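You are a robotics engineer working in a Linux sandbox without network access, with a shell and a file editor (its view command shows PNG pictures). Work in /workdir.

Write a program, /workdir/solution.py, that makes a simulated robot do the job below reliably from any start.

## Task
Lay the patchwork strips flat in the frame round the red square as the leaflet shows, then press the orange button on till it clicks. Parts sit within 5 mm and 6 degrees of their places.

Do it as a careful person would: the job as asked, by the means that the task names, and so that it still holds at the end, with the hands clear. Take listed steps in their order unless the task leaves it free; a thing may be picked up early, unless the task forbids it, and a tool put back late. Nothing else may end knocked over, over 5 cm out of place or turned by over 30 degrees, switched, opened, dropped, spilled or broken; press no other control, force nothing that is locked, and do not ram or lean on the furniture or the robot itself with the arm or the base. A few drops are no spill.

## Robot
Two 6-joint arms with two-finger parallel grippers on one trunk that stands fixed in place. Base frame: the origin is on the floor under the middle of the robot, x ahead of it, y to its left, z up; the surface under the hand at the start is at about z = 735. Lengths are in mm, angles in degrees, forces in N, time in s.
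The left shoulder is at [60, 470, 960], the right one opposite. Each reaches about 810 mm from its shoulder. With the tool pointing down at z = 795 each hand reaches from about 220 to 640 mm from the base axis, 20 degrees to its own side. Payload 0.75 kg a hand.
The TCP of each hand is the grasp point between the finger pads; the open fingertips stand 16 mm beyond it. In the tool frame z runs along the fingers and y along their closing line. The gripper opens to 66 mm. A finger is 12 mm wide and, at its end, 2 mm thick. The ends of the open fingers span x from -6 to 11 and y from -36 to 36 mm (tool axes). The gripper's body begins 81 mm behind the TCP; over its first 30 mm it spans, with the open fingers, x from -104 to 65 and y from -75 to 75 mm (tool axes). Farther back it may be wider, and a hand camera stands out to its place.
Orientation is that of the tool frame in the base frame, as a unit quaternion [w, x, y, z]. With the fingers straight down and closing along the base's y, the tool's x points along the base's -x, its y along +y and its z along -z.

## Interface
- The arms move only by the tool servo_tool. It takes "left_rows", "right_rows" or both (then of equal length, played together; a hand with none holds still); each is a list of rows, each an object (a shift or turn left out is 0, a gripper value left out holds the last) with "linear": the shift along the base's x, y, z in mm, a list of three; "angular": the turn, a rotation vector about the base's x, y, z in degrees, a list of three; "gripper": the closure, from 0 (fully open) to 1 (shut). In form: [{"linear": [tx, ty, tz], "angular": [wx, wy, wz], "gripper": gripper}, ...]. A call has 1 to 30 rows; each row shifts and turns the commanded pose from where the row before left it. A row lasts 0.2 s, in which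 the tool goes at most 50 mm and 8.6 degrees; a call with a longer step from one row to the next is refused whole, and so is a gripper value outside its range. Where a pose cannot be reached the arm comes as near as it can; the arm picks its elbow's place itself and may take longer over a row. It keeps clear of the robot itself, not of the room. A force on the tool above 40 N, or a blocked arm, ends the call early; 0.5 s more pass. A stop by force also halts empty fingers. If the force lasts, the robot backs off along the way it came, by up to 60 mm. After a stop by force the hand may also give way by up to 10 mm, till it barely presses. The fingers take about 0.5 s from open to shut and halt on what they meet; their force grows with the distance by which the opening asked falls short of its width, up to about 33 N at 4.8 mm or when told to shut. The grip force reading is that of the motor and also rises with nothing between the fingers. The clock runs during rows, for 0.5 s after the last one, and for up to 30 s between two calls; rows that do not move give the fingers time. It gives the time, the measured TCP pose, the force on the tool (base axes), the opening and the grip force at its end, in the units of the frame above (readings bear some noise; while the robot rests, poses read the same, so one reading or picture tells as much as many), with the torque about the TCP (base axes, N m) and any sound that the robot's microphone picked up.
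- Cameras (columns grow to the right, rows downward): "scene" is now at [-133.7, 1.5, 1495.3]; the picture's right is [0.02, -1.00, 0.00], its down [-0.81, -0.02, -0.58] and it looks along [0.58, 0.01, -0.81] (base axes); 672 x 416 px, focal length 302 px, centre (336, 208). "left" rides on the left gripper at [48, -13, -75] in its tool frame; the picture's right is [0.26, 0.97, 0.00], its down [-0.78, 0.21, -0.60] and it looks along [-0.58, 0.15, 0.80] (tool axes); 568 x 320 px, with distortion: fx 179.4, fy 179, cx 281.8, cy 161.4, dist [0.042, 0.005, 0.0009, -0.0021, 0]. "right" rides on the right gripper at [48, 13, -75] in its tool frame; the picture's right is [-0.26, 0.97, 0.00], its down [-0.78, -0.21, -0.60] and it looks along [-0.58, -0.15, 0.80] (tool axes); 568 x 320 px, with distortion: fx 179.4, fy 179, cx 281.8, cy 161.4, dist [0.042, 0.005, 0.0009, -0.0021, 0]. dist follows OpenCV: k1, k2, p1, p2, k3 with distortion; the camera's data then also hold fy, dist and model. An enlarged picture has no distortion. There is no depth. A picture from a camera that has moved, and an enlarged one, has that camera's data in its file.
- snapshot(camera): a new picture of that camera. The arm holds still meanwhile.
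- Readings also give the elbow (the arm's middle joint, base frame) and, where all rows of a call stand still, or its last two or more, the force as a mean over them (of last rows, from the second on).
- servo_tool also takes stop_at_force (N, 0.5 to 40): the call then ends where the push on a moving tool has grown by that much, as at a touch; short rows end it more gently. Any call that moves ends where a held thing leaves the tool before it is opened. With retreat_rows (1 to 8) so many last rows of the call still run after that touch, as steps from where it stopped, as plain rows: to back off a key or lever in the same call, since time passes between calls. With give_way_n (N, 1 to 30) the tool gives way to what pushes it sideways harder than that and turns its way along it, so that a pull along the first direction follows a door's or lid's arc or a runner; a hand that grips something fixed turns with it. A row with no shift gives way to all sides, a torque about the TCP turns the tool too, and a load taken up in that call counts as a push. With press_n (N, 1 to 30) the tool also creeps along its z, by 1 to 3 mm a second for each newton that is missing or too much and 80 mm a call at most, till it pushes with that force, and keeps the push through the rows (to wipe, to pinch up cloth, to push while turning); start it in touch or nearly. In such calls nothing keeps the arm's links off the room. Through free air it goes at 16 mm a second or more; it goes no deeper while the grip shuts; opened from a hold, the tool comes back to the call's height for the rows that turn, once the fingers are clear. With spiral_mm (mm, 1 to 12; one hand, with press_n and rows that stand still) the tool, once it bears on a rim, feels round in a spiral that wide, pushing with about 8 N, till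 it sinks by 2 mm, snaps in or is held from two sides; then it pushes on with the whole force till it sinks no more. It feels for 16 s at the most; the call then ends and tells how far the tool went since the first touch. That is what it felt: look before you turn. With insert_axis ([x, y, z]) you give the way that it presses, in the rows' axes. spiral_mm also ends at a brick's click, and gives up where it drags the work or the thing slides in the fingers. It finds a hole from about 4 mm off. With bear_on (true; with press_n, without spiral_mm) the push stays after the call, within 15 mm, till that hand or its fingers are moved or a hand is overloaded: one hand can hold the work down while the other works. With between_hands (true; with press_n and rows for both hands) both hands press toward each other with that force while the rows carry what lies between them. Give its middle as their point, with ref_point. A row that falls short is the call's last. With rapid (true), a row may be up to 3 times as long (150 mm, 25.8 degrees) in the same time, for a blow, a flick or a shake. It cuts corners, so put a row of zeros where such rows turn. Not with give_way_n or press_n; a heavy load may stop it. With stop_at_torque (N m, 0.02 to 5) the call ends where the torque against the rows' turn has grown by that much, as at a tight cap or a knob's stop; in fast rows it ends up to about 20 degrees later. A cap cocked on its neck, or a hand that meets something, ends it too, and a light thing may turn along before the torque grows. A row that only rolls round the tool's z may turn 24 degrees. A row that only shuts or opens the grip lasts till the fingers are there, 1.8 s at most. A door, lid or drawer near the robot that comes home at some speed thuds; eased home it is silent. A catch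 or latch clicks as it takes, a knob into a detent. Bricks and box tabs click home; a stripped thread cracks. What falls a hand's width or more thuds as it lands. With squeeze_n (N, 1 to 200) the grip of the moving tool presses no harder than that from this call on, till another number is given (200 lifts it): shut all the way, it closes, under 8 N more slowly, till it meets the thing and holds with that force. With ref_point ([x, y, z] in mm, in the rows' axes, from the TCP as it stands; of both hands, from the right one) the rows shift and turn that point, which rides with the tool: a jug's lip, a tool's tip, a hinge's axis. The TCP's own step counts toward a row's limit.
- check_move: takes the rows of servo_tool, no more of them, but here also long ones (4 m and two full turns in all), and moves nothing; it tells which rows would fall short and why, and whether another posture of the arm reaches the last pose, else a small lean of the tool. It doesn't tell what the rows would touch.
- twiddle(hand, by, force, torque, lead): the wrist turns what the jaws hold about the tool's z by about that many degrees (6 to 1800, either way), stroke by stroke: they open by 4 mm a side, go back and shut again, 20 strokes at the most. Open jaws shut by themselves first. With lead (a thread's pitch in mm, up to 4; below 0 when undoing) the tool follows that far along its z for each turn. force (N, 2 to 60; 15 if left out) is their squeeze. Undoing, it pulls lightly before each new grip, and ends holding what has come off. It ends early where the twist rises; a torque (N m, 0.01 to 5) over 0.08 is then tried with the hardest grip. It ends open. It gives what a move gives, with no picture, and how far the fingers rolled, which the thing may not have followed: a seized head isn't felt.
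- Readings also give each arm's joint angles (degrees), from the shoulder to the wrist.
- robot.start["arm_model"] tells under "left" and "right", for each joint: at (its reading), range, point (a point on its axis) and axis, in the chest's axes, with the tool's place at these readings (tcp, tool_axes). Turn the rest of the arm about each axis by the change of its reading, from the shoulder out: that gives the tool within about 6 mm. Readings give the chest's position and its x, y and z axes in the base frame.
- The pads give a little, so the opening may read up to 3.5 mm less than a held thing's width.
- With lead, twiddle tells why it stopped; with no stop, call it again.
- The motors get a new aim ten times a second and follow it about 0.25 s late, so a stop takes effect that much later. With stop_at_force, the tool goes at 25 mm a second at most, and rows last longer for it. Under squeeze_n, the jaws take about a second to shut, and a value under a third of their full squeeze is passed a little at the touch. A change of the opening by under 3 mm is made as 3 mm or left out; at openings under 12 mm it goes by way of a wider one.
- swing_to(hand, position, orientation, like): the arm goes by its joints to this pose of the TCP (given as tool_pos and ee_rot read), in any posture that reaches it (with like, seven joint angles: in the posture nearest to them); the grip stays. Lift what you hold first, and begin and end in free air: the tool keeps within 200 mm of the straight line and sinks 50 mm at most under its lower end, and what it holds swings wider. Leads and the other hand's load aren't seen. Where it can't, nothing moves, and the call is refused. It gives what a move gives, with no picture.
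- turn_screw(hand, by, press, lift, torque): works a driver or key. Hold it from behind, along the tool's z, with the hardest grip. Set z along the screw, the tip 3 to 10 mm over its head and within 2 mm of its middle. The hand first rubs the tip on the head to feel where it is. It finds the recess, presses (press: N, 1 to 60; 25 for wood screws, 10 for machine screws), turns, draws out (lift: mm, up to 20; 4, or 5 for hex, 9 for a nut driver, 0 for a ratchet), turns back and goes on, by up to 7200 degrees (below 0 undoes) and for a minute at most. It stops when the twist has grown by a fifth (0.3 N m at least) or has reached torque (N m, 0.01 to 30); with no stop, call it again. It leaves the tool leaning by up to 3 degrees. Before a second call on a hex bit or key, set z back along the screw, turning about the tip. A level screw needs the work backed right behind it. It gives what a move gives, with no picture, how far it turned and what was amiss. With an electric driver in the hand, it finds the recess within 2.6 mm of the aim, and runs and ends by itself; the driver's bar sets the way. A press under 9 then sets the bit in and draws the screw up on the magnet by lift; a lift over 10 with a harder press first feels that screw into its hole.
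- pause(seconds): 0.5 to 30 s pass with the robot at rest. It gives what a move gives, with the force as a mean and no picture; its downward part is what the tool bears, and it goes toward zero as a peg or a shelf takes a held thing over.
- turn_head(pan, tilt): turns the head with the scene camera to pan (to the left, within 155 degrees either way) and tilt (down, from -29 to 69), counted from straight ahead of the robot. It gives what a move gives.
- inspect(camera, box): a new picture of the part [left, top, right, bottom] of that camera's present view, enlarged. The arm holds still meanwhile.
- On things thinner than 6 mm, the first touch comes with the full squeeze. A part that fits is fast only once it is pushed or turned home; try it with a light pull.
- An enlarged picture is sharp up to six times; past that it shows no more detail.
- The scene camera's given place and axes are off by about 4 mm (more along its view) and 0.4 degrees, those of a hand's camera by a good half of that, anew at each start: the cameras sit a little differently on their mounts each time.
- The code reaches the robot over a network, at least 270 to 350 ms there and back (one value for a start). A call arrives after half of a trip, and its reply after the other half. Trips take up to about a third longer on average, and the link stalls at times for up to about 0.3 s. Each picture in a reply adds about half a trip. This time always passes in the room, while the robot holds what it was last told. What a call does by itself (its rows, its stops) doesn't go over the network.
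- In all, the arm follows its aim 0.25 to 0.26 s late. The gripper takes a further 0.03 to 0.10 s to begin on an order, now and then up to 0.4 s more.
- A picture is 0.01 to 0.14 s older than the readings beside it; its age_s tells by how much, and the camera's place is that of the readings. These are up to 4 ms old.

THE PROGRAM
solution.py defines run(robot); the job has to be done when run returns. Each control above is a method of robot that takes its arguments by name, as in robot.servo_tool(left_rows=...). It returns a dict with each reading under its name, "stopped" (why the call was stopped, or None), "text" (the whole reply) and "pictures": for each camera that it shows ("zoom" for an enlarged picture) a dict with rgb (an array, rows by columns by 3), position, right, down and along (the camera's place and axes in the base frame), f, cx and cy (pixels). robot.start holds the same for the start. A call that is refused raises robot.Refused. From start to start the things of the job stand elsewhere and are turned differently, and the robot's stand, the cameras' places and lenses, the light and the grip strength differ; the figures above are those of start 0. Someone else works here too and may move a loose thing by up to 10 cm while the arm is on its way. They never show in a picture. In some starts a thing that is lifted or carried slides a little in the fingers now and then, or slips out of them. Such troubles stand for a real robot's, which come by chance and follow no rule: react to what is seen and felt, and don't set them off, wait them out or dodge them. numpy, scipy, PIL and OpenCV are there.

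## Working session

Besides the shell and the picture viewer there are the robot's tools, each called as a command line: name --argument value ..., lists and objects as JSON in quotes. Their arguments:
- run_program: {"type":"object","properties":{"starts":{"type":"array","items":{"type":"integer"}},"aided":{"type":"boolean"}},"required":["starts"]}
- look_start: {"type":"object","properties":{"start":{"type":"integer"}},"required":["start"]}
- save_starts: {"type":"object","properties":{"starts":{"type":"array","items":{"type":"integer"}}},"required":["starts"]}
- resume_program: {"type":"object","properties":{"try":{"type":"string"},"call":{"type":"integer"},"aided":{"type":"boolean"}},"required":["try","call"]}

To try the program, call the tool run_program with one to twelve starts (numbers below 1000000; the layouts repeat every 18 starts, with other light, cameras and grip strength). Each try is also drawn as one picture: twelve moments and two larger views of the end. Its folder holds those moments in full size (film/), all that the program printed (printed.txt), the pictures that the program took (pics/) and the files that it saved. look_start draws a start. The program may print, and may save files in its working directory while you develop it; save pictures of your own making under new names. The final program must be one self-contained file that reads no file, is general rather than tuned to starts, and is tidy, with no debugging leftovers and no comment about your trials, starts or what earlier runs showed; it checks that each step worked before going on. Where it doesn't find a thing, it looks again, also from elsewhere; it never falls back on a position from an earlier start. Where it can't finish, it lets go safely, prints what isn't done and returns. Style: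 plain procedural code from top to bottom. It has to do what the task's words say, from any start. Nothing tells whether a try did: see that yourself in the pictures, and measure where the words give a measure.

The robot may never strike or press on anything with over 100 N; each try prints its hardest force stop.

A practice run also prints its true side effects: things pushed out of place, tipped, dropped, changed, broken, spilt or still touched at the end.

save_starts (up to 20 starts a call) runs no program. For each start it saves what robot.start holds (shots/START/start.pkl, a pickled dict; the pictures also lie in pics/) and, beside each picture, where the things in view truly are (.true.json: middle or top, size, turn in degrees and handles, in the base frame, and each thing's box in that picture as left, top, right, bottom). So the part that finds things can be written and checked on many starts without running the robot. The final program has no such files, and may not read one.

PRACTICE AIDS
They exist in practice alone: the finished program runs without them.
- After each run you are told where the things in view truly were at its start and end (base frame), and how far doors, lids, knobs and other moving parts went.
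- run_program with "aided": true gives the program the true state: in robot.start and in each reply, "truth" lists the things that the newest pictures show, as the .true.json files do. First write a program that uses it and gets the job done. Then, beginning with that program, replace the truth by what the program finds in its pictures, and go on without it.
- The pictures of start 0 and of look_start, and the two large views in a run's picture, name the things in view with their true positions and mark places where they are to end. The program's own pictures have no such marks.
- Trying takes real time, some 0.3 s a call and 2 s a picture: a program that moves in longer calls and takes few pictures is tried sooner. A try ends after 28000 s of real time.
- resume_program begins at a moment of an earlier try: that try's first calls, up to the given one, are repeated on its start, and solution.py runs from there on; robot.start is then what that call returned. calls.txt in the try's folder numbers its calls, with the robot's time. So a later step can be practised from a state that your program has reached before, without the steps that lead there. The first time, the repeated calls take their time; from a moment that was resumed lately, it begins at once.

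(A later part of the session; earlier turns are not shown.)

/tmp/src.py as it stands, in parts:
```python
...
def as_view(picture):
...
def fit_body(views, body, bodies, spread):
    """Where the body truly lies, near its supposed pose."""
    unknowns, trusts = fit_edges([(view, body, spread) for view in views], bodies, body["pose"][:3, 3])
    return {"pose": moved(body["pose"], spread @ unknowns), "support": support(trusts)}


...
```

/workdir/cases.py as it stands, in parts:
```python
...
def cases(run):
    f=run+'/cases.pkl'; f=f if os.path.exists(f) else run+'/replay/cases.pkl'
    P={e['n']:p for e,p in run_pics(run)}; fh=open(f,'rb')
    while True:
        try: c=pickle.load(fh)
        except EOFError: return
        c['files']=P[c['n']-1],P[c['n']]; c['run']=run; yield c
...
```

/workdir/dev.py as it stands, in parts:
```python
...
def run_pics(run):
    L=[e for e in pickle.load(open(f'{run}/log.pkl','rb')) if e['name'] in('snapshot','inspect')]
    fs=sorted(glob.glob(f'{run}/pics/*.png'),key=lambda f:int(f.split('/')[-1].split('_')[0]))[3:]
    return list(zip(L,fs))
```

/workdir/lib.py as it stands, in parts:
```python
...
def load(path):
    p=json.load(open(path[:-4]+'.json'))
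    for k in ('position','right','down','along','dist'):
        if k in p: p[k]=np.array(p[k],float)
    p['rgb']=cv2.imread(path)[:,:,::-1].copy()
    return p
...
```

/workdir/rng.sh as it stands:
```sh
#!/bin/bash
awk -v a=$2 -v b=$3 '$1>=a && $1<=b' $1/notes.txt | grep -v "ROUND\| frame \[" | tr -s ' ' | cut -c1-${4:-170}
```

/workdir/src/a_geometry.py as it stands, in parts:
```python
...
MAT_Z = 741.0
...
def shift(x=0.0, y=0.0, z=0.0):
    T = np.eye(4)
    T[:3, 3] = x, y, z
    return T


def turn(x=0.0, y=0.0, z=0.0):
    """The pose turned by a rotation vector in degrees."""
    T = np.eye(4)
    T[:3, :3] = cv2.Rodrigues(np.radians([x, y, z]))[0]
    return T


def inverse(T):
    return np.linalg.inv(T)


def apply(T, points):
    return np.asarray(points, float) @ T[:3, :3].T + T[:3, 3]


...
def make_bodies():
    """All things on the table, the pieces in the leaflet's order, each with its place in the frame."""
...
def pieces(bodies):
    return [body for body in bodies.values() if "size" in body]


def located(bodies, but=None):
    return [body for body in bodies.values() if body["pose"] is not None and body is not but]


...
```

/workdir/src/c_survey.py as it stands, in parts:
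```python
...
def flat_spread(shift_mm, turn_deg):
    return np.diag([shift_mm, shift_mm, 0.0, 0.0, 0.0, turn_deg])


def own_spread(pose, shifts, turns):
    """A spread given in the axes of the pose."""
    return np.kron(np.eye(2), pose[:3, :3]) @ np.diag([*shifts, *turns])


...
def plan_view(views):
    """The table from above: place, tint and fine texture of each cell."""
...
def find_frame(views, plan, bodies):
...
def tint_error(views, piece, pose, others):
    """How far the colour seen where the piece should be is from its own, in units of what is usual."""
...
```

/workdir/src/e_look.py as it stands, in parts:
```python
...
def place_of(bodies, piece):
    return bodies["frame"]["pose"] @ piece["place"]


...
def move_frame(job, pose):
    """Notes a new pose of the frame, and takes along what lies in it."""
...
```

```bash
cd /workdir && ./rng.sh runs/024_start10 550 623 250 | grep -v "travel" | sed 's/marks.*piece/piece/' | grep -v " miss " | cut -c1-170; grep "^542 ROUND" runs/024_start10/notes.txt; grep "^686 ROUND" runs/024_start2/notes.txt; ./rng.sh runs/024_start2 500 533 250 | grep -v "travel" | sed 's/marks.*piece/piece/' | cut -c1-170
```

```text
550 shut 18.5 depth 7.07
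554 look [-1.4 0.6 -2.7 0.1 0.1 0.1] piece 0.85/18 0.73/34 g 0 [0.77, 0.77] [-0. 0.3 0.1 0. 0.2 -0. ] ERR [ 0.4 0.2 -0.3] yaw -0.1 tilt 4/3
559 look [-1.6 -2. -0.5 -0.3 -0.1 -0.4] piece 0.79/20 0.76/34 g 0 [0.77, 0.77] [-0.1 -0.2 -0.4 0.1 0.2 0. ] ERR [-0.2 -0.1 -0.2] yaw 0.5 tilt 1/1
562 > low 8.9 think [-0.7 4.8 7.6] true [-0.4 5. 10. ] yaw -0.9 tilt 8 F [-1.6 1.7 -0.5]
563 > snug think [-0.7 -1.3 8.4] true [ 0.7 -2. 11. ] yaw 0.1 tilt 9 F [-0.3 0.4 -0.7]
564 > easy think [-1.2 -0.8 7.9] true [-0.3 -2. 10. ] yaw -0.9 tilt 9 F [-3.3 4.5 0. ]
565 > free true [-0.3 0. 9. ] yaw 0.1 tilt 9 F [11.8 -9. -0.2]
569 look [ 1.1 -0.8 -0.5 0.1 0.5 0.1] piece 0.93/29 0.76/17 g 1 [0.47, 0.87, 0.82] [ 0.4 0.1 8. -7.5 -1.6 0.7] ERR [ 0.3 -0.2 -1. ] yaw 0.5 tilt 8/9
569 AFTER pink 120 mm strip False [ 1.2 0.3 0.6 15.8] 0.87
574 PUSH pink 120 mm strip 3 [ 1.6 0.3 0.7 15.8]
574 STAND right [491.5 -76.9 773.7 43.9 -6. 0. ] 0.03
577 look [0.1 1.1 0.3 0.6 0. 0.4] marks 0.76/225 fing 0.24/20
581 look [-0.1 -0.4 -0.5 0.1 0. -0. ] marks 0.74/227 fing 0.20/20
582 > ready true [-0.3 0. 9. ] yaw 0.1 tilt 9 F [ 1.8 0.9 -0.5]
583 > pushed true [-2.4 5. 9. ] yaw 2.1 tilt 15 F [3.7 1.3 9.7]
588 look [ 0.2 -0.1 0.2 0.1 -0. 0.1] piece 0.67/19 0.90/28 g 1 [0.37, 0.8, 0.8] [ 2.2 2. 7.5 -6.6 -1.4 2.3] ERR [ 1.1 -0.1 -1.5] yaw 1.1 tilt 7/8
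588 AFTER pink 120 mm strip False [ 4.5 -1.4 2.7 14.4] 0.8
593 PUSH pink 120 mm strip 0 [ 4.7 -1.6 2.9 14.4]
593 STAND right [498.3 -46.7 774.9 178.9 18. 0. ] 0.4
596 look [ 0.6 -0.4 -1.3 0.2 0.2 0.2] marks 0.80/241 fing 0.57/19
600 look [ 0. -0.7 -0.2 0.2 0.1 -0.1] marks 0.80/235 fing 0.46/17
603 SETBACK the hand has come down on something
609 weak pink 120 mm strip 0.18 0.51
609 found pink 120 mm strip [506.4 -40.7 759.5] False 0.87 [0.7 1.1] ERR [-1.7 -0.5 1.5] yaw 1.0 tilt 10/90
609 PUSH pink 120 mm strip 0 [18.4 -5.7 6.5 5.1]
609 STAND right [497.1 -46.6 774.5 178.9 24. 0. ] 0.56
612 look [ 0.1 -0.9 -1. 0.2 -0.2 -0.2] marks 0.80/191 fing 0.65/15
615 look [ 0.4 -0.2 0.1 -0.1 -0. 0.1] marks 0.82/190 fing 0.40/2
616 > ready true [-6.6 15.9 2. ] yaw 2.1 tilt 90 F [-0.7 -1.5 -1. ]
617 > pushed true [-5.4 3.9 2. ] yaw -0.9 tilt 90 F [8.6 8.8 0.2]
622 look [-0.3 0.2 0.2 0. -0.1 0.1] piece 0.99/17 0.92/16 g 1 [0.38, 0.96, 0.9] [ 4. 4.9 1.7 0.3 9.5 -0.2] ERR [-0.1 -0.3 -0.3] yaw 0.8 tilt 10/90
622 AFTER pink 120 mm strip False [ 5. -4.9 5. 3. ] 0.96
542 ROUND frame [422.1 -45.2] -1.14 re40(-0.2 -0.6 -0.1d) ye40(0.1 -0.5 -0.5d) pi60(0.2 -0.5 0.0d) te60(-0.2 -0.5 0.0d) bl80(0.3 -0.5 -0.3d) cr80(0.0 -0.9 -0.4d) ye100(1.5 -0.6 -0.4d) gr100(-1.5 -0.8 -1.2d) pu120(1.7 -0.9 -0.3d)
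686 ROUND frame [432.9 -74.4] -0.02 re40(0.3 0.1 1.1d) ye40(0.5 1.5 0.4d) pi60(0.6 0.2 1.1d) te60(0.0 1.2 -0.4d) bl80(-0.3 1.1 0.7d) cr80(1.5 0.7 1.9d)![ 1. 13.  0.] ye100(1.0 -0.5 2.2d) gr100(0.2 1.2 0.1d)
500 PLAN yellow 100 mm strip right mat cost 14.53 direct inf grip [-27.2 0. 28. ] slant 0 roll -90 [ 354.2 -436. ]
503 look [ 1.3 -1.8 -0.4 -0.5 0.1 -0.9] piece 0.88/26 0.00/0 g 1 [0.5, 0.88, 0.73] [-0.6 0.5 -0.6 1.8 -1. -0.1] ERR [ 0.3 1.4 -1.1] yaw 0.4 tilt 90/90
504 miss [-1.1 0.5 1. 0.2 0.3 0.2] -0.3
506 look [ 1.1 -0.3 -0.2 -0.1 -0.2 -0.2] piece 0.86/26 0.00/0 g 1 [0.52, 0.86, 0.53] [-0.2 0.2 0.1 1. -0.9 -0.2] ERR [ 0.1 1.6 -1. ] yaw 0.2 tilt 89/90
507 miss [ 0.5 0.2 4.6 0.2 -0.1 -0.1] 1.2
508 miss [ 2. 0.6 4.9 0.4 -0.6 -0.1] 2.3
509 miss [ 2.4 1.1 4.5 0.4 -0.6 -0. ] 4.1
510 miss [ 2.3 0.9 4.5 0.4 -0.6 -0. ] 4.8
511 miss [ 2.3 1.4 4.6 0.4 -0.3 -0.1] 4.5
512 shut 14.8 depth 5.2
513 miss [ 0. 0.2 -6.6 -0.4 0.5 -0.2] -0.9
516 look [ 6.1 5.4 1.4 1.4 -3.9 -1.2] piece 0.74/12 0.78/32 g 0 [0.77, 0.81] [-0.4 0.2 1.2 0.1 -1.2 0.1] ERR [ 4.6 -5.1 -6.3] yaw -0.5 tilt 40/36
517 miss [ 0.4 0.9 1.9 -0.1 -0.3 0.1] 1.2
518 miss [ 1.1 0.3 1.8 -0. 0.1 0.1] 1.1
520 miss [ 0.4 0.5 2. 0.1 -0. 0.1] -0.5
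521 miss [ 0.5 0. -0.4 0.1 0.4 0. ] -2.8
525 weak cream 80 mm strip 0.25 0.19
525 found yellow 100 mm strip [ 352.3 -426.3 749. ] True 0.72 [1.1] ERR [ 2.4 -2.5 -2. ] yaw -0.6 tilt 0/90
525 PLAN yellow 100 mm strip right frame cost -0.03 direct -0.03 grip [4.6 0. 7. ] slant 0 roll 0 [ 442.9 -124.6]
528 look [-2.3 4.8 -1.1 1.7 -0.1 0.6] piece 0.52/26 0.63/34 g 0 [0.59, 0.61] [-0.9 -0.4 0. 0. 0. 0.2] ERR [ 1.5 -3.1 -2. ] yaw -0.3 tilt 0/90
529 miss [ 0.5 0.2 0.8 -0.1 -0.2 -0.1] -0.5
531 look [-0.2 -0.1 0.3 -0. 0.1 -0. ] piece 0.52/26 0.65/33 g 0 [0.59, 0.62] [-0.3 -0. 0. 0. 0. 0. ] ERR [ 1.2 -3.1 -2. ] yaw -0.3 tilt 0/90
532 miss [ 1.1 0.8 -0. 0.1 -0.3 -0.1] -0.8
533 shut 14.8 depth 6.92
```

```bash
cd /workdir && cat > rounds.py <<'E'
from cases import *
def rounds(run):
    """recorded look_rounds: views, close view, bodies (frame as noted, laid pieces at their places), truth offsets"""
    c=next(cases(run)); P={e['n']:(e,p) for e,p in run_pics(run)}
    for l in open(run+'/notes.txt'):
        m=re.match(r'(\d+) ROUND frame \[(.*?)\] (\S+)(.*)',l)
        if not m: continue
        n=int(m[1]); B=make_bodies()
        for k in('mat','leaflet'): B[k].update(pose=c['poses'][k][0],sure=k=='mat')
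        B['frame'].update(pose=shift(*map(float,m[2].split()),MAT_Z)@turn(z=float(m[3])),sure=True)
        view=lambda k:dict(as_view(load(P[k][1])),pose=c['far']['pose'],grey=c['far']['grey'])
        k=n-1
        while P[k][0]['kw']['box'][2]-P[k][0]['kw']['box'][0]<200: k-=1
        T=P[n][0]['out'].get('truth') or []; fr=[t for t in T if t['name'].startswith('patchwork')]; true={}
        for p in pieces(B):
            if ' %s%d('%(p['colour'][:2],p['size'][0]) in m[4]:
                p.update(pose=place_of(B,p),sure=True,laid=True)
                for t in T:
                    if fr and t['name'].split()[0]==p['colour'] and abs(max(t['size'])-p['size'][0])<3:
                        F=shift(*fr[0]['centre'][:2],MAT_Z)@turn(z=float(m[3])); true[p['name']]=(apply(inverse(F@p['place']),t['centre']),t['tilt'])
        yield dict(n=n,B=B,views=lambda k=k:[view(k-1),view(k)],close=lambda n=n:view(n),true=true,frame=fr[0] if fr else None)
E
cat > t23.py <<'E'
from rounds import *
rng=np.random.default_rng(1)
for run in sys.argv[1:]:
    out=[];R=list(rounds(run))
    for r in R[1::5]+R[-1:]:
        B=r['B']; V=r['views'](); plan=plan_view(V); pose=find_frame(V,plan,B); t=np.array(r['frame']['centre'][:2])
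        if pose is None: out.append(f"{r['n']}:None"); continue
        job=dict(bodies=B,arms=[]); move_frame(job,pose); close=r['close']()
        f=fit_body([close],B['frame'],located(B),flat_spread(6,1.5)); move_frame(job,shift(*rng.normal(size=2)*8)@f['pose'])
        g=fit_body([close],B['frame'],located(B),flat_spread(6,1.5))
        out.append('%d:%.1f %.2f e%.0f|%.0f>%.1f'%(r['n'],np.linalg.norm((pose-f['pose'])[:2,3]),f['support'],np.linalg.norm(f['pose'][:2,3]-t),np.linalg.norm((B['frame']['pose']-f['pose'])[:2,3]),np.linalg.norm((g['pose']-f['pose'])[:2,3])))
    print(run[9:],'  '.join(out))
E
(python3 t23.py runs/024_start{1,2,3,4,5} > /tmp/a.txt & python3 t23.py runs/024_start{6,8,9,10,11} > /tmp/b.txt; wait); cat /tmp/a.txt /tmp/b.txt
```

```text
start1 53:0.2 0.63 e1|7>0.0  170:0.1 0.68 e2|11>0.0  310:0.1 0.67 e1|8>0.1  465:0.1 0.67 e2|6>0.0  598:0.2 0.67 e2|4>0.0  726:0.2 0.80 e2|4>0.1  775:0.6 0.85 e1|6>0.0
start2 53:0.2 0.64 e10|6>0.0  182:0.2 0.66 e11|2>0.0  326:0.1 0.66 e11|7>0.0  459:0.1 0.66 e10|2>0.0  556:0.1 0.67 e11|13>0.1  655:0.1 0.67 e11|26>21.2  775:0.3 0.65 e11|4>0.1  854:0.1 0.65 e10|2>0.0  900:0.1 0.65 e10|19>0.1
start3 44:0.1 0.66 e8|17>0.0  152:0.2 0.73 e8|7>0.0  295:0.4 0.69 e9|14>0.1  426:0.4 0.70 e9|2>0.0  556:0.1 0.68 e8|11>0.0  696:0.6 0.75 e8|8>0.0  817:1.5 0.73 e9|1>0.0
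start4 55:0.1 0.72 e7|4>0.0  322:0.4 0.72 e7|9>0.0  835:0.2 0.66 e8|7>0.0  1234:0.3 0.69 e7|7>0.0
start5 53:0.3 0.77 e1|11>0.0  185:0.2 0.73 e1|7>0.0  331:0.2 0.74 e1|10>0.0  479:0.3 0.67 e1|2>0.0  627:0.5 0.69 e1|12>0.0  761:0.3 0.75 e1|4>0.1  842:0.5 0.80 e1|6>0.0  926:0.5 0.78 e1|13>0.1  957:0.3 0.79 e1|10>0.2
start6 54:0.1 0.75 e8|7>0.0  194:0.2 0.73 e7|11>0.1  294:0.2 0.77 e6|8>0.0  440:0.2 0.71 e7|6>0.0  588:0.1 0.69 e6|4>0.0  721:0.2 0.89 e7|4>0.0  773:0.6 0.87 e7|6>0.1
start8 56:0.2 0.66 e7|6>0.0  157:0.1 0.70 e6|2>0.0  290:0.1 0.72 e6|7>0.1  415:0.1 0.72 e6|2>0.0  515:0.1 0.72 e6|13>0.0  596:0.1 0.72 e6|26>14.4
start9 56:0.3 0.72 e3|4>0.0  160:0.3 0.71 e3|2>0.1  285:0.6 0.70 e3|19>0.0  427:1.9 0.70 e3|17>0.1  553:2.0 0.70 e4|7>0.0  685:2.0 0.71 e4|14>0.0  834:1.9 0.69 e4|2>0.0  972:2.0 0.66 e3|11>0.0  1073:1.8 0.66 e3|8>0.0  1173:1.8 0.67 e3|1>0.0  1193:1.7 0.66 e3|4>0.0
start10 54:0.4 0.67 e4|9>0.0  176:0.1 0.70 e3|7>0.0  301:0.2 0.70 e4|7>0.0  422:0.1 0.70 e4|11>0.0  542:0.1 0.69 e4|7>0.1  635:0.1 0.64 e4|10>0.0  757:0.2 0.68 e3|2>0.1  899:0.6 0.78 e3|12>0.0  1033:0.4 0.86 e4|4>0.0  1086:2.1 0.77 e4|6>0.0
start11 53:0.2 0.82 e11|13>0.0  175:0.3 0.86 e11|10>0.0  318:0.2 0.86 e11|9>0.0  447:0.3 0.86 e11|7>0.0  590:0.1 0.83 e11|12>0.0  720:0.9 0.77 e10|4>0.0  785:0.3 0.82 e12|6>0.0
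```

```bash
cd /workdir && cat > t24.py <<'E'
from rounds import *
rng=np.random.default_rng(1); D=[]
for run in sys.argv[2:]:
    R=list(rounds(run))
    for r in R[6::3]:
        B=r['B']; close=r['close']()
        if fit_body([close],B['frame'],located(B),flat_spread(1,.3))['support']<.6: continue
        for p in pieces(B):
            if p['name'] in r['true']: p['pose']=p['pose']@shift(*r['true'][p['name']][0][:2])
        for p in pieces(B):
            if p['name'] not in r['true'] or r['true'][p['name']][1]>3 or p['turns']!=2: continue
            t=p['pose']; others=located(B,but=p); row=[run[9:],r['n'],p['name']]
            for d in (0,rng.choice([-1,1])*rng.uniform(4,14)):
                g=dict(p,pose=t@shift(d)); f=fit_body([close],g,others,own_spread(t,[6,1.5,0],[0,0,0.3+50/p['size'][0]]))
                row+=[d,*(inverse(t)@f['pose'])[:2,3],f['support'],tint_error([close],p,f['pose'],others)]
            D.append(row)
pickle.dump(D,open(sys.argv[1],'wb'))
E
cat > t24b.py <<'E'
import pickle,numpy as np
D=pickle.load(open('/tmp/a.pkl','rb'))+pickle.load(open('/tmp/b.pkl','rb')); A=np.array([d[3:] for d in D]); print(len(D))
for n in dict.fromkeys(d[2] for d in D):
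    a=A[[d[2]==n for d in D]]; print('%-20s n%3d along max %.1f across max %.1f | shifted: bad %d | support min %.2f med %.2f tint max %.2f'%(n,len(a),abs(a[:,1]).max(),abs(a[:,2]).max(),(abs(a[:,6])>2.5).sum(),a[:,3].min(),np.median(a[:,3]),a[:,4].max()))
for d,a in zip(D,A):
    if abs(a[1])>2.5: print(d[:3],a.round(2))
E
(python3 t24.py /tmp/a.pkl runs/024_start{1,2,3,5} & python3 t24.py /tmp/b.pkl runs/024_start{6,9,10,11}; wait); python3 t24b.py
```

```text
666
yellow 40 mm strip   n 79 along max 1.3 across max 1.0 | shifted: bad 0 | support min 0.41 med 0.88 tint max 0.58
pink 60 mm strip     n 76 along max 2.1 across max 1.0 | shifted: bad 12 | support min 0.75 med 0.93 tint max 0.61
teal 60 mm strip     n 74 along max 1.0 across max 1.4 | shifted: bad 0 | support min 0.56 med 0.84 tint max 0.35
blue 80 mm strip     n 67 along max 2.1 across max 1.4 | shifted: bad 8 | support min 0.62 med 0.86 tint max 0.53
cream 80 mm strip    n 65 along max 8.1 across max 1.1 | shifted: bad 1 | support min 0.38 med 0.86 tint max 0.33
yellow 100 mm strip  n 50 along max 1.8 across max 1.3 | shifted: bad 11 | support min 0.56 med 0.84 tint max 0.55
green 100 mm strip   n 50 along max 2.1 across max 1.9 | shifted: bad 0 | support min 0.55 med 0.73 tint max 0.55
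purple 120 mm strip  n 42 along max 3.2 across max 1.4 | shifted: bad 10 | support min 0.70 med 0.86 tint max 0.35
pink 120 mm strip    n 35 along max 1.5 across max 1.2 | shifted: bad 0 | support min 0.72 med 0.84 tint max 0.53
white 140 mm strip   n 33 along max 1.5 across max 0.9 | shifted: bad 3 | support min 0.72 med 0.85 tint max 0.37
blue 140 mm strip    n 28 along max 1.7 across max 1.2 | shifted: bad 0 | support min 0.61 med 0.84 tint max 0.42
teal 160 mm strip    n 27 along max 1.5 across max 1.0 | shifted: bad 4 | support min 0.87 med 0.91 tint max 0.60
yellow 160 mm strip  n 24 along max 1.4 across max 1.2 | shifted: bad 0 | support min 0.57 med 0.78 tint max 0.65
cream 180 mm strip   n 16 along max 5.9 across max 1.1 | shifted: bad 5 | support min 0.71 med 0.87 tint max 0.21
['start1', 519, 'purple 120 mm strip'] [  0.    -3.25   0.27   0.9    0.2  -12.53  -3.55   0.26   0.9    0.18]
['start1', 761, 'cream 180 mm strip'] [ 0.   -5.89  0.98  0.91  0.21 -5.96 -5.98  0.98  0.9   0.22]
['start2', 756, 'cream 80 mm strip'] [ 0.   -8.06 -0.39  0.78  0.25  7.96 -0.29 -0.25  0.92  0.22]
['start2', 900, 'cream 80 mm strip'] [  0.    -4.13   0.04   0.38   0.25 -11.61  -4.17   0.04   0.38   0.26]
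```

```bash
cd /workdir && wc -l src/* && cat src/a_geometry.py src/b_fit.py
```

```text
  224 src/a_geometry.py
  198 src/b_fit.py
  245 src/c_survey.py
  262 src/d_motion.py
  296 src/e_look.py
  153 src/f_plan.py
  284 src/g_hands.py
   85 src/h_task.py
 1747 total
import cv2
import numpy as np
from scipy import ndimage
from scipy.optimize import linprog
from scipy.spatial import ConvexHull
from scipy.spatial.transform import Rotation

# ---------------------------------------------------------------- the kit

TABLE_Z = 735.0
MAT_Z = 741.0
MAT = np.array([360.0, 880.0])
FLOOR = 7.0            # heights in the frame, from its underside
WALL = 16.0
PIN_TOP = 29.0
OUTER = 116.0          # half widths of the frame
INNER = 100.5
WIDTH = 20.0           # section of a strip
THICK = 16.0
TIP = 16.0             # from the tool point to the ends of the fingers

# The gripper's rail, bracket, motor and camera, as corners in the tool's axes.
GRIPPER_BOXES = [([-22, -75, -112], [22, 75, -81]), ([-104, -24, -135], [-22, 24, -78]),
                 ([-28, -25, -225], [28, 25, -112]), ([22, -30, -112], [66, 30, -68])]

RINGS = [
    [("yellow", 40), ("pink", 60), ("teal", 60), ("blue", 80)],
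    [("cream", 80), ("yellow", 100), ("green", 100), ("purple", 120)],
    [("pink", 120), ("white", 140), ("blue", 140), ("teal", 160)],
    [("yellow", 160), ("cream", 180), ("purple", 180), ("green", 200)],
]

# Log ratios of red and of blue to green, against the grey of the mat.
TINTS = {"red": (0.94, -0.06), "orange": (0.65, -0.7), "yellow": (0.14, -0.52), "pink": (0.27, 0.05),
         "teal": (-0.49, 0.02), "blue": (-0.15, 0.39), "cream": (0.1, -0.18), "green": (-0.3, -0.37),
         "purple": (0.28, 0.39), "white": (0.0, 0.0), "brown": (0.3, -0.23), "grey": (0.0, 0.0)}

# ---------------------------------------------------------------- geometry

X, Y, Z = np.eye(3)


def unit(v):
    return v / (np.linalg.norm(v, axis=-1, keepdims=True) + 1e-12)


def bell(value, width):
    return np.exp(-0.5 * (value / width) ** 2)


def ramp(value, low, high):
    return np.clip((value - low) / (high - low), 0, 1)


def shift(x=0.0, y=0.0, z=0.0):
    T = np.eye(4)
    T[:3, 3] = x, y, z
    return T


def turn(x=0.0, y=0.0, z=0.0):
    """The pose turned by a rotation vector in degrees."""
    T = np.eye(4)
    T[:3, :3] = cv2.Rodrigues(np.radians([x, y, z]))[0]
    return T


def inverse(T):
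    return np.linalg.inv(T)


def apply(T, points):
    return np.asarray(points, float) @ T[:3, :3].T + T[:3, 3]


def moved(T, twist):
    """The pose shifted by twist[:3] and turned about its own origin by twist[3:], in base axes."""
    out = turn(*twist[3:]) @ T
    out[..., :3, 3] = T[..., :3, 3] + twist[:3]
    return out


def twist_between(A, B):
    spin = Rotation.from_matrix(B[:3, :3] @ A[:3, :3].T).as_rotvec(degrees=True)
    return np.r_[B[:3, 3] - A[:3, 3], spin]


def yaw_of(T):
    return np.degrees(np.arctan2(T[1, 0], T[0, 0]))


def corners(low, high):
    return np.array([[x, y, z] for x in (low[0], high[0]) for y in (low[1], high[1])
                     for z in (low[2], high[2])], float)


def convex(points, radius=0.0, shortest=7.0, piece=14.0):
    """A convex solid rounded by radius: its faces, and its edges cut into short pieces."""
    points = np.asarray(points, float)
    hull = ConvexHull(points)
    edges = []
    for i, neighbours in enumerate(hull.neighbors):
        for k, j in enumerate(neighbours):
            first, second = hull.equations[i, :3], hull.equations[j, :3]
            a, b = points[np.delete(hull.simplices[i], k)]
            length = np.linalg.norm(b - a)
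            if j > i and first @ second < 0.9999 and length >= shortest:
                count = int(np.ceil(length / piece))
                step = (b - a) / count
                edges += [[a + step * (m + 0.5), step / 2, first, second] for m in range(count)]
    planes = np.unique(hull.equations.round(6), axis=0) - [0, 0, 0, radius]
    return {"points": points, "planes": planes, "radius": radius,
            "edges": np.array(edges).reshape(-1, 4, 3)}


def block(size, radius=0.0, centre=(0, 0, 0), **cut):
    half = np.array(size) / 2 - radius
    return convex(corners(-half, half) + centre, radius, **cut)


def frame_solids():
    profile = [(OUTER, 0), (OUTER, WALL - 3), (OUTER - 3, WALL), (INNER + 1.5, WALL),
               (INNER, WALL - 1.5), (INNER, FLOOR)]
    wall = [[r, side * r, z] for r, z in profile for side in (-1, 1)]
    solids = [convex(apply(turn(z=90 * k), wall), shortest=50) for k in range(4)]
    return solids + [block([6, 6, PIN_TOP - FLOOR + 2], 2.95, [0, 0, (PIN_TOP + FLOOR - 2) / 2])]


def button_solids():
    angles = np.radians(np.arange(0, 360, 22.5))
    rings = [(9.55, -4.0), (9.55, 1.3), (4.5, 4.0)]
    return [convex([[r * np.cos(a), r * np.sin(a), z] for r, z in rings for a in angles], 3.0, shortest=1.5)]


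def finger_points(opening, shares):
    """Corners of cuts through both fingers, at shares of the way from their ends to where they bend."""
    end = corners([-2.1, 0, TIP], [7.75, 2.1, TIP])[::2]
    bend = corners([-15, 3.5, -20], [14, 20.5, -20])[::2]
    finger = np.concatenate([end + share * (bend - end) for share in shares]) + [0, opening / 2, 0]
    return np.array([finger, finger * [1, -1, 1]])


def fingertip_solids(opening):
    blades = [convex(points, piece=4) for points in finger_points(opening, [0, 1])]
    return [dict(blade, edges=blade["edges"][blade["edges"][:, 0, 2] > -5]) for blade in blades]


def finger_solids(opening, margin):
    knuckle = np.r_[corners([-23, 5, -50], [24, 25, -42]), corners([-18, 6, -81], [16, 25, -80])]
    knuckles = [np.r_[bend, (knuckle + [0, opening / 2, 0]) * [1, side, 1]]
                for bend, side in zip(finger_points(opening, [1]), (1, -1))]
    return [convex(points, margin) for points in [*finger_points(opening, [0, 1]), *knuckles]]


def gripper_points(opening):
    """Points of the fingers and the gripper's body that would touch something first."""
    boxes = [corners(*box) for box in GRIPPER_BOXES]
    middles = [(box[1::2] + box[[3, 7, 1, 5]]) / 2 for box in boxes]
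    return np.concatenate([*finger_points(opening, [0, 0.14, 0.28, 0.45, 0.7, 1]), *boxes, *middles])


def hidden(eye, points, bodies, slack=1.0):
    """Which points lie behind some body, seen from eye."""
    out = np.zeros(len(points), bool)
    reach = 1 - slack / np.linalg.norm(points - eye, axis=1)
    for body in bodies:
        local = inverse(body["pose"])
        start, rays = apply(local, eye), (points - eye) @ local[:3, :3].T
        for solid in body["solids"]:
            normals = solid["planes"][:, :3]
            rate = rays @ normals.T
            cross = -(normals @ start + solid["planes"][:, 3]) / np.where(abs(rate) < 1e-9, 1e-9, rate)
            enter = np.where(rate < 0, cross, 0).max(1)
            leave = np.where(rate >= 0, cross, 9).min(1)
            out |= (enter < leave) & (enter < reach)
    return out


def make_bodies():
    """All things on the table, the pieces in the leaflet's order, each with its place in the frame."""
    def body(name, colour, solids, **more):
        return name, dict(name=name, colour=colour, solids=solids, pose=None, sure=False, laid=False, tries=0, **more)

    level = FLOOR + THICK / 2
    board = apply(turn(y=30), corners([-3, -212, 0], [20, 212, 300]))
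    bodies = [body("mat", "grey", [block([*MAT, 6], 0, [0, 0, -3], piece=30)]),
              body("leaflet", "grey", [convex(board)]),
              body("frame", "brown", frame_solids()),
              body("red square", "red", [block([39.6, 39.6, THICK], 1.5, piece=8)], cloth=True,
                   size=np.array([40, 40, THICK]), turns=4, place=shift(z=level), ring=0)]
    for ring, strips in enumerate(RINGS, 1):
        for side, (colour, length) in enumerate(strips):
            # A strip's x runs along it and its y points away from the red square.
            place = turn(z=-90 * (side + 1)) @ shift(-10 if side in (1, 2) else 0, 10 + WIDTH * ring, level)
            solid = block([length - 0.4, WIDTH - 0.4, THICK], 1.5, piece=9)
            bodies.append(body(f"{colour} {length} mm strip", colour, [solid], cloth=True,
                               size=np.array([length, WIDTH, THICK]), turns=2, place=place, ring=ring))
    bodies.append(body("orange button", "orange", button_solids(), size=np.array([25.0, 25.0, 14.0]),
                       clicked=False, turns=12, place=shift(z=FLOOR + THICK + 7), ring=5))
    return {name: dict(body, number=number) for number, (name, body) in enumerate(bodies)}


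def pieces(bodies):
    return [body for body in bodies.values() if "size" in body]


def located(bodies, but=None):
    return [body for body in bodies.values() if body["pose"] is not None and body is not but]


def clearance(points, bodies):
    """For each point, about how far it is from the nearest of the bodies."""
    least = np.full(np.shape(points)[:-1], 999.0)
    for body in bodies:
        local = apply(inverse(body["pose"]), points)
        for solid in body["solids"]:
            least = np.minimum(least, (local @ solid["planes"][:, :3].T + solid["planes"][:, 3]).max(-1))
    return least


def beyond(body, half, points):
    """How far points lie outside a rectangle round the body's middle, seen from above."""
    return (abs(apply(inverse(body["pose"]), points)[..., :2]) - half).max(-1)


# ---------------------------------------------------------------- fitting models to pictures

SCAN = 32              # samples to either side of an edge


def as_view(picture):
    pose = np.eye(4)
    pose[:3] = np.array([picture[key] for key in ("right", "down", "along", "position")], float).T
    pose[:3, :3] = Rotation.from_matrix(pose[:3, :3]).as_matrix()
    return {"rgb": np.asarray(picture["rgb"], np.float32), "pose": pose, "grey": np.zeros(2),
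            "f": np.array([picture["f"], picture.get("fy", picture["f"])]),
            "centre": np.array([picture["cx"], picture["cy"]]) - 0.5,
            "dist": np.array(picture.get("dist", np.zeros(5)), float), "covers": []}


def project(view, points):
    """Pixels of points; far outside the picture for those behind the camera."""
    local = apply(inverse(view["pose"]), points)
    depth = np.maximum(local[..., 2], 0.2 * np.linalg.norm(local, axis=-1))
    x, y = local[..., 0] / depth, local[..., 1] / depth
    k1, k2, p1, p2, k3 = view["dist"]
    r = x * x + y * y
    gain = 1 + r * (k1 + r * (k2 + r * k3))
    bent = np.stack([x * gain + 2 * p1 * x * y + p2 * (r + 2 * x * x),
                     y * gain + p1 * (r + 2 * y * y) + 2 * p2 * x * y], -1)
    return np.where(local[..., 2:] > 0, bent * view["f"] + view["centre"], -9999)


def colours_at(view, points):
    """Colours at an array of points; NaN outside the picture."""
    pixels = project(view, points).astype(np.float32).reshape(len(points), -1, 2)
    colours = cv2.remap(view["rgb"], pixels, None, cv2.INTER_LINEAR, borderValue=(np.nan,) * 3)
    return colours.reshape(np.shape(points))


def tint(rgb):
    """Log ratios of red and blue to green, and log brightness."""
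    log = np.log(rgb + 6.0)
    return np.stack([log[..., 0] - log[..., 1], log[..., 2] - log[..., 1], log.mean(-1)], -1)


def outline(eye, body):
    """Pieces of the body's edges that face the eye: middle, half length, normal, and whether a crease."""
    start = apply(inverse(body["pose"]), eye)
    found = []
    for solid in body["solids"]:
        middle, half, first, second = solid["edges"].transpose(1, 0, 2)
        sight = unit(start - middle)
        facing = np.sort([(first * sight).sum(1), (second * sight).sum(1)], axis=0)
        # Cloth that is seen at a grazing angle does not show its colour.
        grazing = 0.2 * body.get("cloth", False)
        rim = (facing[0] < grazing) & (facing[1] >= grazing)
        crease = (facing[0] > 0.25) & body.get("cloth", False)
        outward = unit(first + second)
        normal = unit(np.cross(half, sight))
        downward = (first - second) * np.sign((second - first) @ body["pose"][2, :3] + 1e-9)[:, None]
        normal *= np.sign((normal * np.where(rim[:, None], outward, downward)).sum(1, keepdims=True) + 1e-9)
        middle = middle + solid["radius"] * np.where(rim[:, None], normal, outward)
        found.append(np.c_[middle, half, normal, crease][rim | crease])
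    found = np.concatenate(found)
    axes = body["pose"][:3, :3]
    return apply(body["pose"], found[:, :3]), found[:, 3:6] @ axes.T, found[:, 6:9] @ axes.T, found[:, 9] > 0


def lever(points, normals, origin):
    """How far each point goes along its normal per unit of a twist about origin."""
    return np.c_[normals, np.radians(np.cross(points - origin, normals))]


def either_side(profile, widths):
    """Means of each profile over so many samples before and after each sample."""
    index, each = np.arange(2 * SCAN + 1), np.arange(len(profile))[:, None]
    width = np.minimum(np.maximum(widths.round().astype(int), 1)[:, None], np.minimum(index, 2 * SCAN - index))
    total = np.cumsum(profile, 1) - profile / 2
    count = np.maximum(width, 1)[..., None]
    return (total - total[each, index - width]) / count, (total[each, index + width] - total) / count


def contrast(inside, outside):
    """How much two patches differ in tint, brightness and roughness."""
    change = (tint(inside[..., :3]) - tint(outside[..., :3])) * [1, 1, 0.3]
    return np.hypot(np.linalg.norm(change, axis=-1), inside[..., 3] - outside[..., 3])


def scan_edges(view, body, spread, bodies, origin, scale):
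    """For each visible piece of the body's edges, how edge-like the picture is at each offset across it."""
    eye = view["pose"][:3, 3]
    middle, half, normal, crease = outline(eye, body)
    others = [b for b in bodies if b["name"] != body["name"]] + view["covers"]
    probes = np.concatenate([middle + 0.7 * half, middle - 0.7 * half])
    seen = np.isfinite(colours_at(view, probes)[:, 0])
    if seen.any():
        seen &= ~(hidden(eye, probes, others, 2.5) | hidden(eye, probes, [body], 12.0))
    seen = seen.reshape(2, -1).all(0)
    sight = unit(middle - eye)
    pixel = np.linalg.norm(middle - eye, axis=1) * (sight @ view["pose"][:3, 2]) / view["f"][0]
    seen &= (pixel > 0) & (pixel < 2.6) & (np.linalg.norm(np.cross(half, sight), axis=1) > 0.6 * pixel)
    if not seen.any():
        return None
    middle, half, normal, crease, pixel = (a[seen] for a in (middle, half, normal, crease, pixel))
    effect = lever(middle, normal, origin) @ spread
    step = np.maximum(np.maximum(0.5 * pixel, 0.15), (3 * scale * np.linalg.norm(effect, axis=1) + 5) / SCAN)
    across = np.arange(-SCAN, SCAN + 1)[None, :, None, None] * (step[:, None] * normal)[:, None, None]
    along = np.linspace(-0.9, 0.9, 10)[None, None, :, None] * half[:, None, None]
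    samples = colours_at(view, middle[:, None, None] + across + along)
    blind = np.isnan(samples[..., 0]).any(2)
    samples = np.nan_to_num(samples)
    profile = np.dstack([samples.mean(2), np.log(samples[..., 2] + 6).std(2), blind])

    inside, outside = either_side(profile, np.maximum(1.6, 2.5 * pixel) / step)
    strength = contrast(inside, outside)
    if body.get("cloth"):
        # The pattern of the cloth makes edges too, but they vanish over a wider stretch.
        strength = np.minimum(strength, 1.3 * contrast(*either_side(profile, 5.0 / step)))
    own = np.array(TINTS[body["colour"]])
    apart = np.linalg.norm(tint(np.array([inside, outside])[..., :3])[..., :2] - view["grey"] - own, axis=-1)
    strength *= 0.1 + 0.9 * bell(np.maximum(apart[0], apart[1] * crease[:, None]), 0.12 + 0.35 * np.linalg.norm(own))
    strength[inside[..., 4] + outside[..., 4] > 0] = 0
    slope = (np.gradient(profile[..., :3], axis=1) * unit(outside[..., :3] - inside[..., :3])).sum(-1)
    return {"effect": effect, "step": step, "pixel": pixel, "score": strength / (strength + 0.15),
            "slope": ndimage.gaussian_filter1d(slope, 1.0, axis=1)}


def search_edges(effect, step, score):
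    """A rough guess at the unknowns, by trying many at random, six unknowns at a time."""
    random, guess = np.random.default_rng(0), np.zeros(effect.shape[1])
    for first in range(0, len(guess), 6):
        part = effect[:, first:first + 6]
        each = np.flatnonzero(abs(part).sum(1) > 0)
        if len(each) == 0:
            continue
        tries = random.normal(size=(3000, part.shape[1]))
        tries[:1000] *= 0.4
        for blur, scatter in ((3.0, 0.3), (2.0, 0.15), (1.2, 0.07), (0.8, 0.03), (0.6, 0.0)):
            smooth = ndimage.gaussian_filter1d(score ** 2, blur, axis=1)
            at = np.rint((effect[each] @ guess + tries @ part[each].T) / step[each]).astype(int) + SCAN
            merit = smooth[each, np.clip(at, 0, 2 * SCAN)].mean(1) * np.exp(-0.008 * (tries ** 2).sum(1))
            best = tries[np.argsort(-merit)[:40]]
            tries = np.r_[best, np.repeat(best, 25, 0) + scatter * random.normal(size=(1000, part.shape[1]))]
        guess[first:first + 6] = best[0]
    return guess


def match_edges(scans, start, search):
    """The unknowns that lay the models' edges on those of the pictures, and how well each edge agrees."""
    effect, step, pixel, score, slope = (np.concatenate([s[key] for s in scans])
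                                         for key in ("effect", "step", "pixel", "score", "slope"))
    each, index = np.arange(len(step)), np.arange(-SCAN, SCAN + 1)
    noise = 0.3 + 0.4 * pixel
    change = search_edges(effect, step, score) if search else 0 * start
    for window in (3.0, 2.0, 1.5):
        gap = (index * step[:, None] - (effect @ change)[:, None]) / noise[:, None]
        peak = np.argmax(score * bell(gap, 2.5 * window), 1)
        near = bell(index + SCAN - peak[:, None], 2.5) * np.maximum(slope, 1e-3) ** 2
        offset = step * (near @ index) / near.sum(1)
        for _ in range(4):
            trust = ramp(score[each, peak], 0, 0.4) ** 2
            trust /= (1 + ((offset - effect @ change) / (window * noise)) ** 2) ** 2
            weighted = effect.T * trust / noise ** 2 / 3
            change = np.linalg.solve(weighted @ effect + np.eye(len(start)), weighted @ offset - start)
    return start + change, trust


def about(origin, twist):
    """The motion that a twist about origin makes."""
    return moved(shift(*origin), twist) @ shift(*-origin)


def fit_edges(links, bodies, origin):
    """Fits unknowns of unit spread to pictures.

    A link (view, body, spread) says that in this view the body is off by the twist spread @ unknowns about
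    origin. Returns the unknowns and, for each link, how well each visible edge agrees (0 to 1).
    """
    unknowns = np.zeros(links[0][2].shape[1])
    for scale in (1.0, 0.4):
        scans = []
        for view, body, spread in links:
            back = inverse(about(origin, spread @ unknowns))
            covers = [dict(cover, pose=back @ cover["pose"]) for cover in view["covers"]]
            scans.append(scan_edges(dict(view, pose=back @ view["pose"], covers=covers), body, spread,
                                    bodies, origin, scale))
        if not any(scans):
            return 0 * unknowns, [np.zeros(0) for _ in links]
        unknowns, trust = match_edges([scan for scan in scans if scan], unknowns, scale == 1.0)
    return unknowns, np.split(trust, np.cumsum([len(scan["step"]) if scan else 0 for scan in scans])[:-1])


def support(trusts):
    """The share of the visible edges that agree."""
    return np.concatenate(trusts).sum() / max(sum(map(len, trusts)), 4)


def fit_body(views, body, bodies, spread):
    """Where the body truly lies, near its supposed pose."""
    unknowns, trusts = fit_edges([(view, body, spread) for view in views], bodies, body["pose"][:3, 3])
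    return {"pose": moved(body["pose"], spread @ unknowns), "support": support(trusts)}
```

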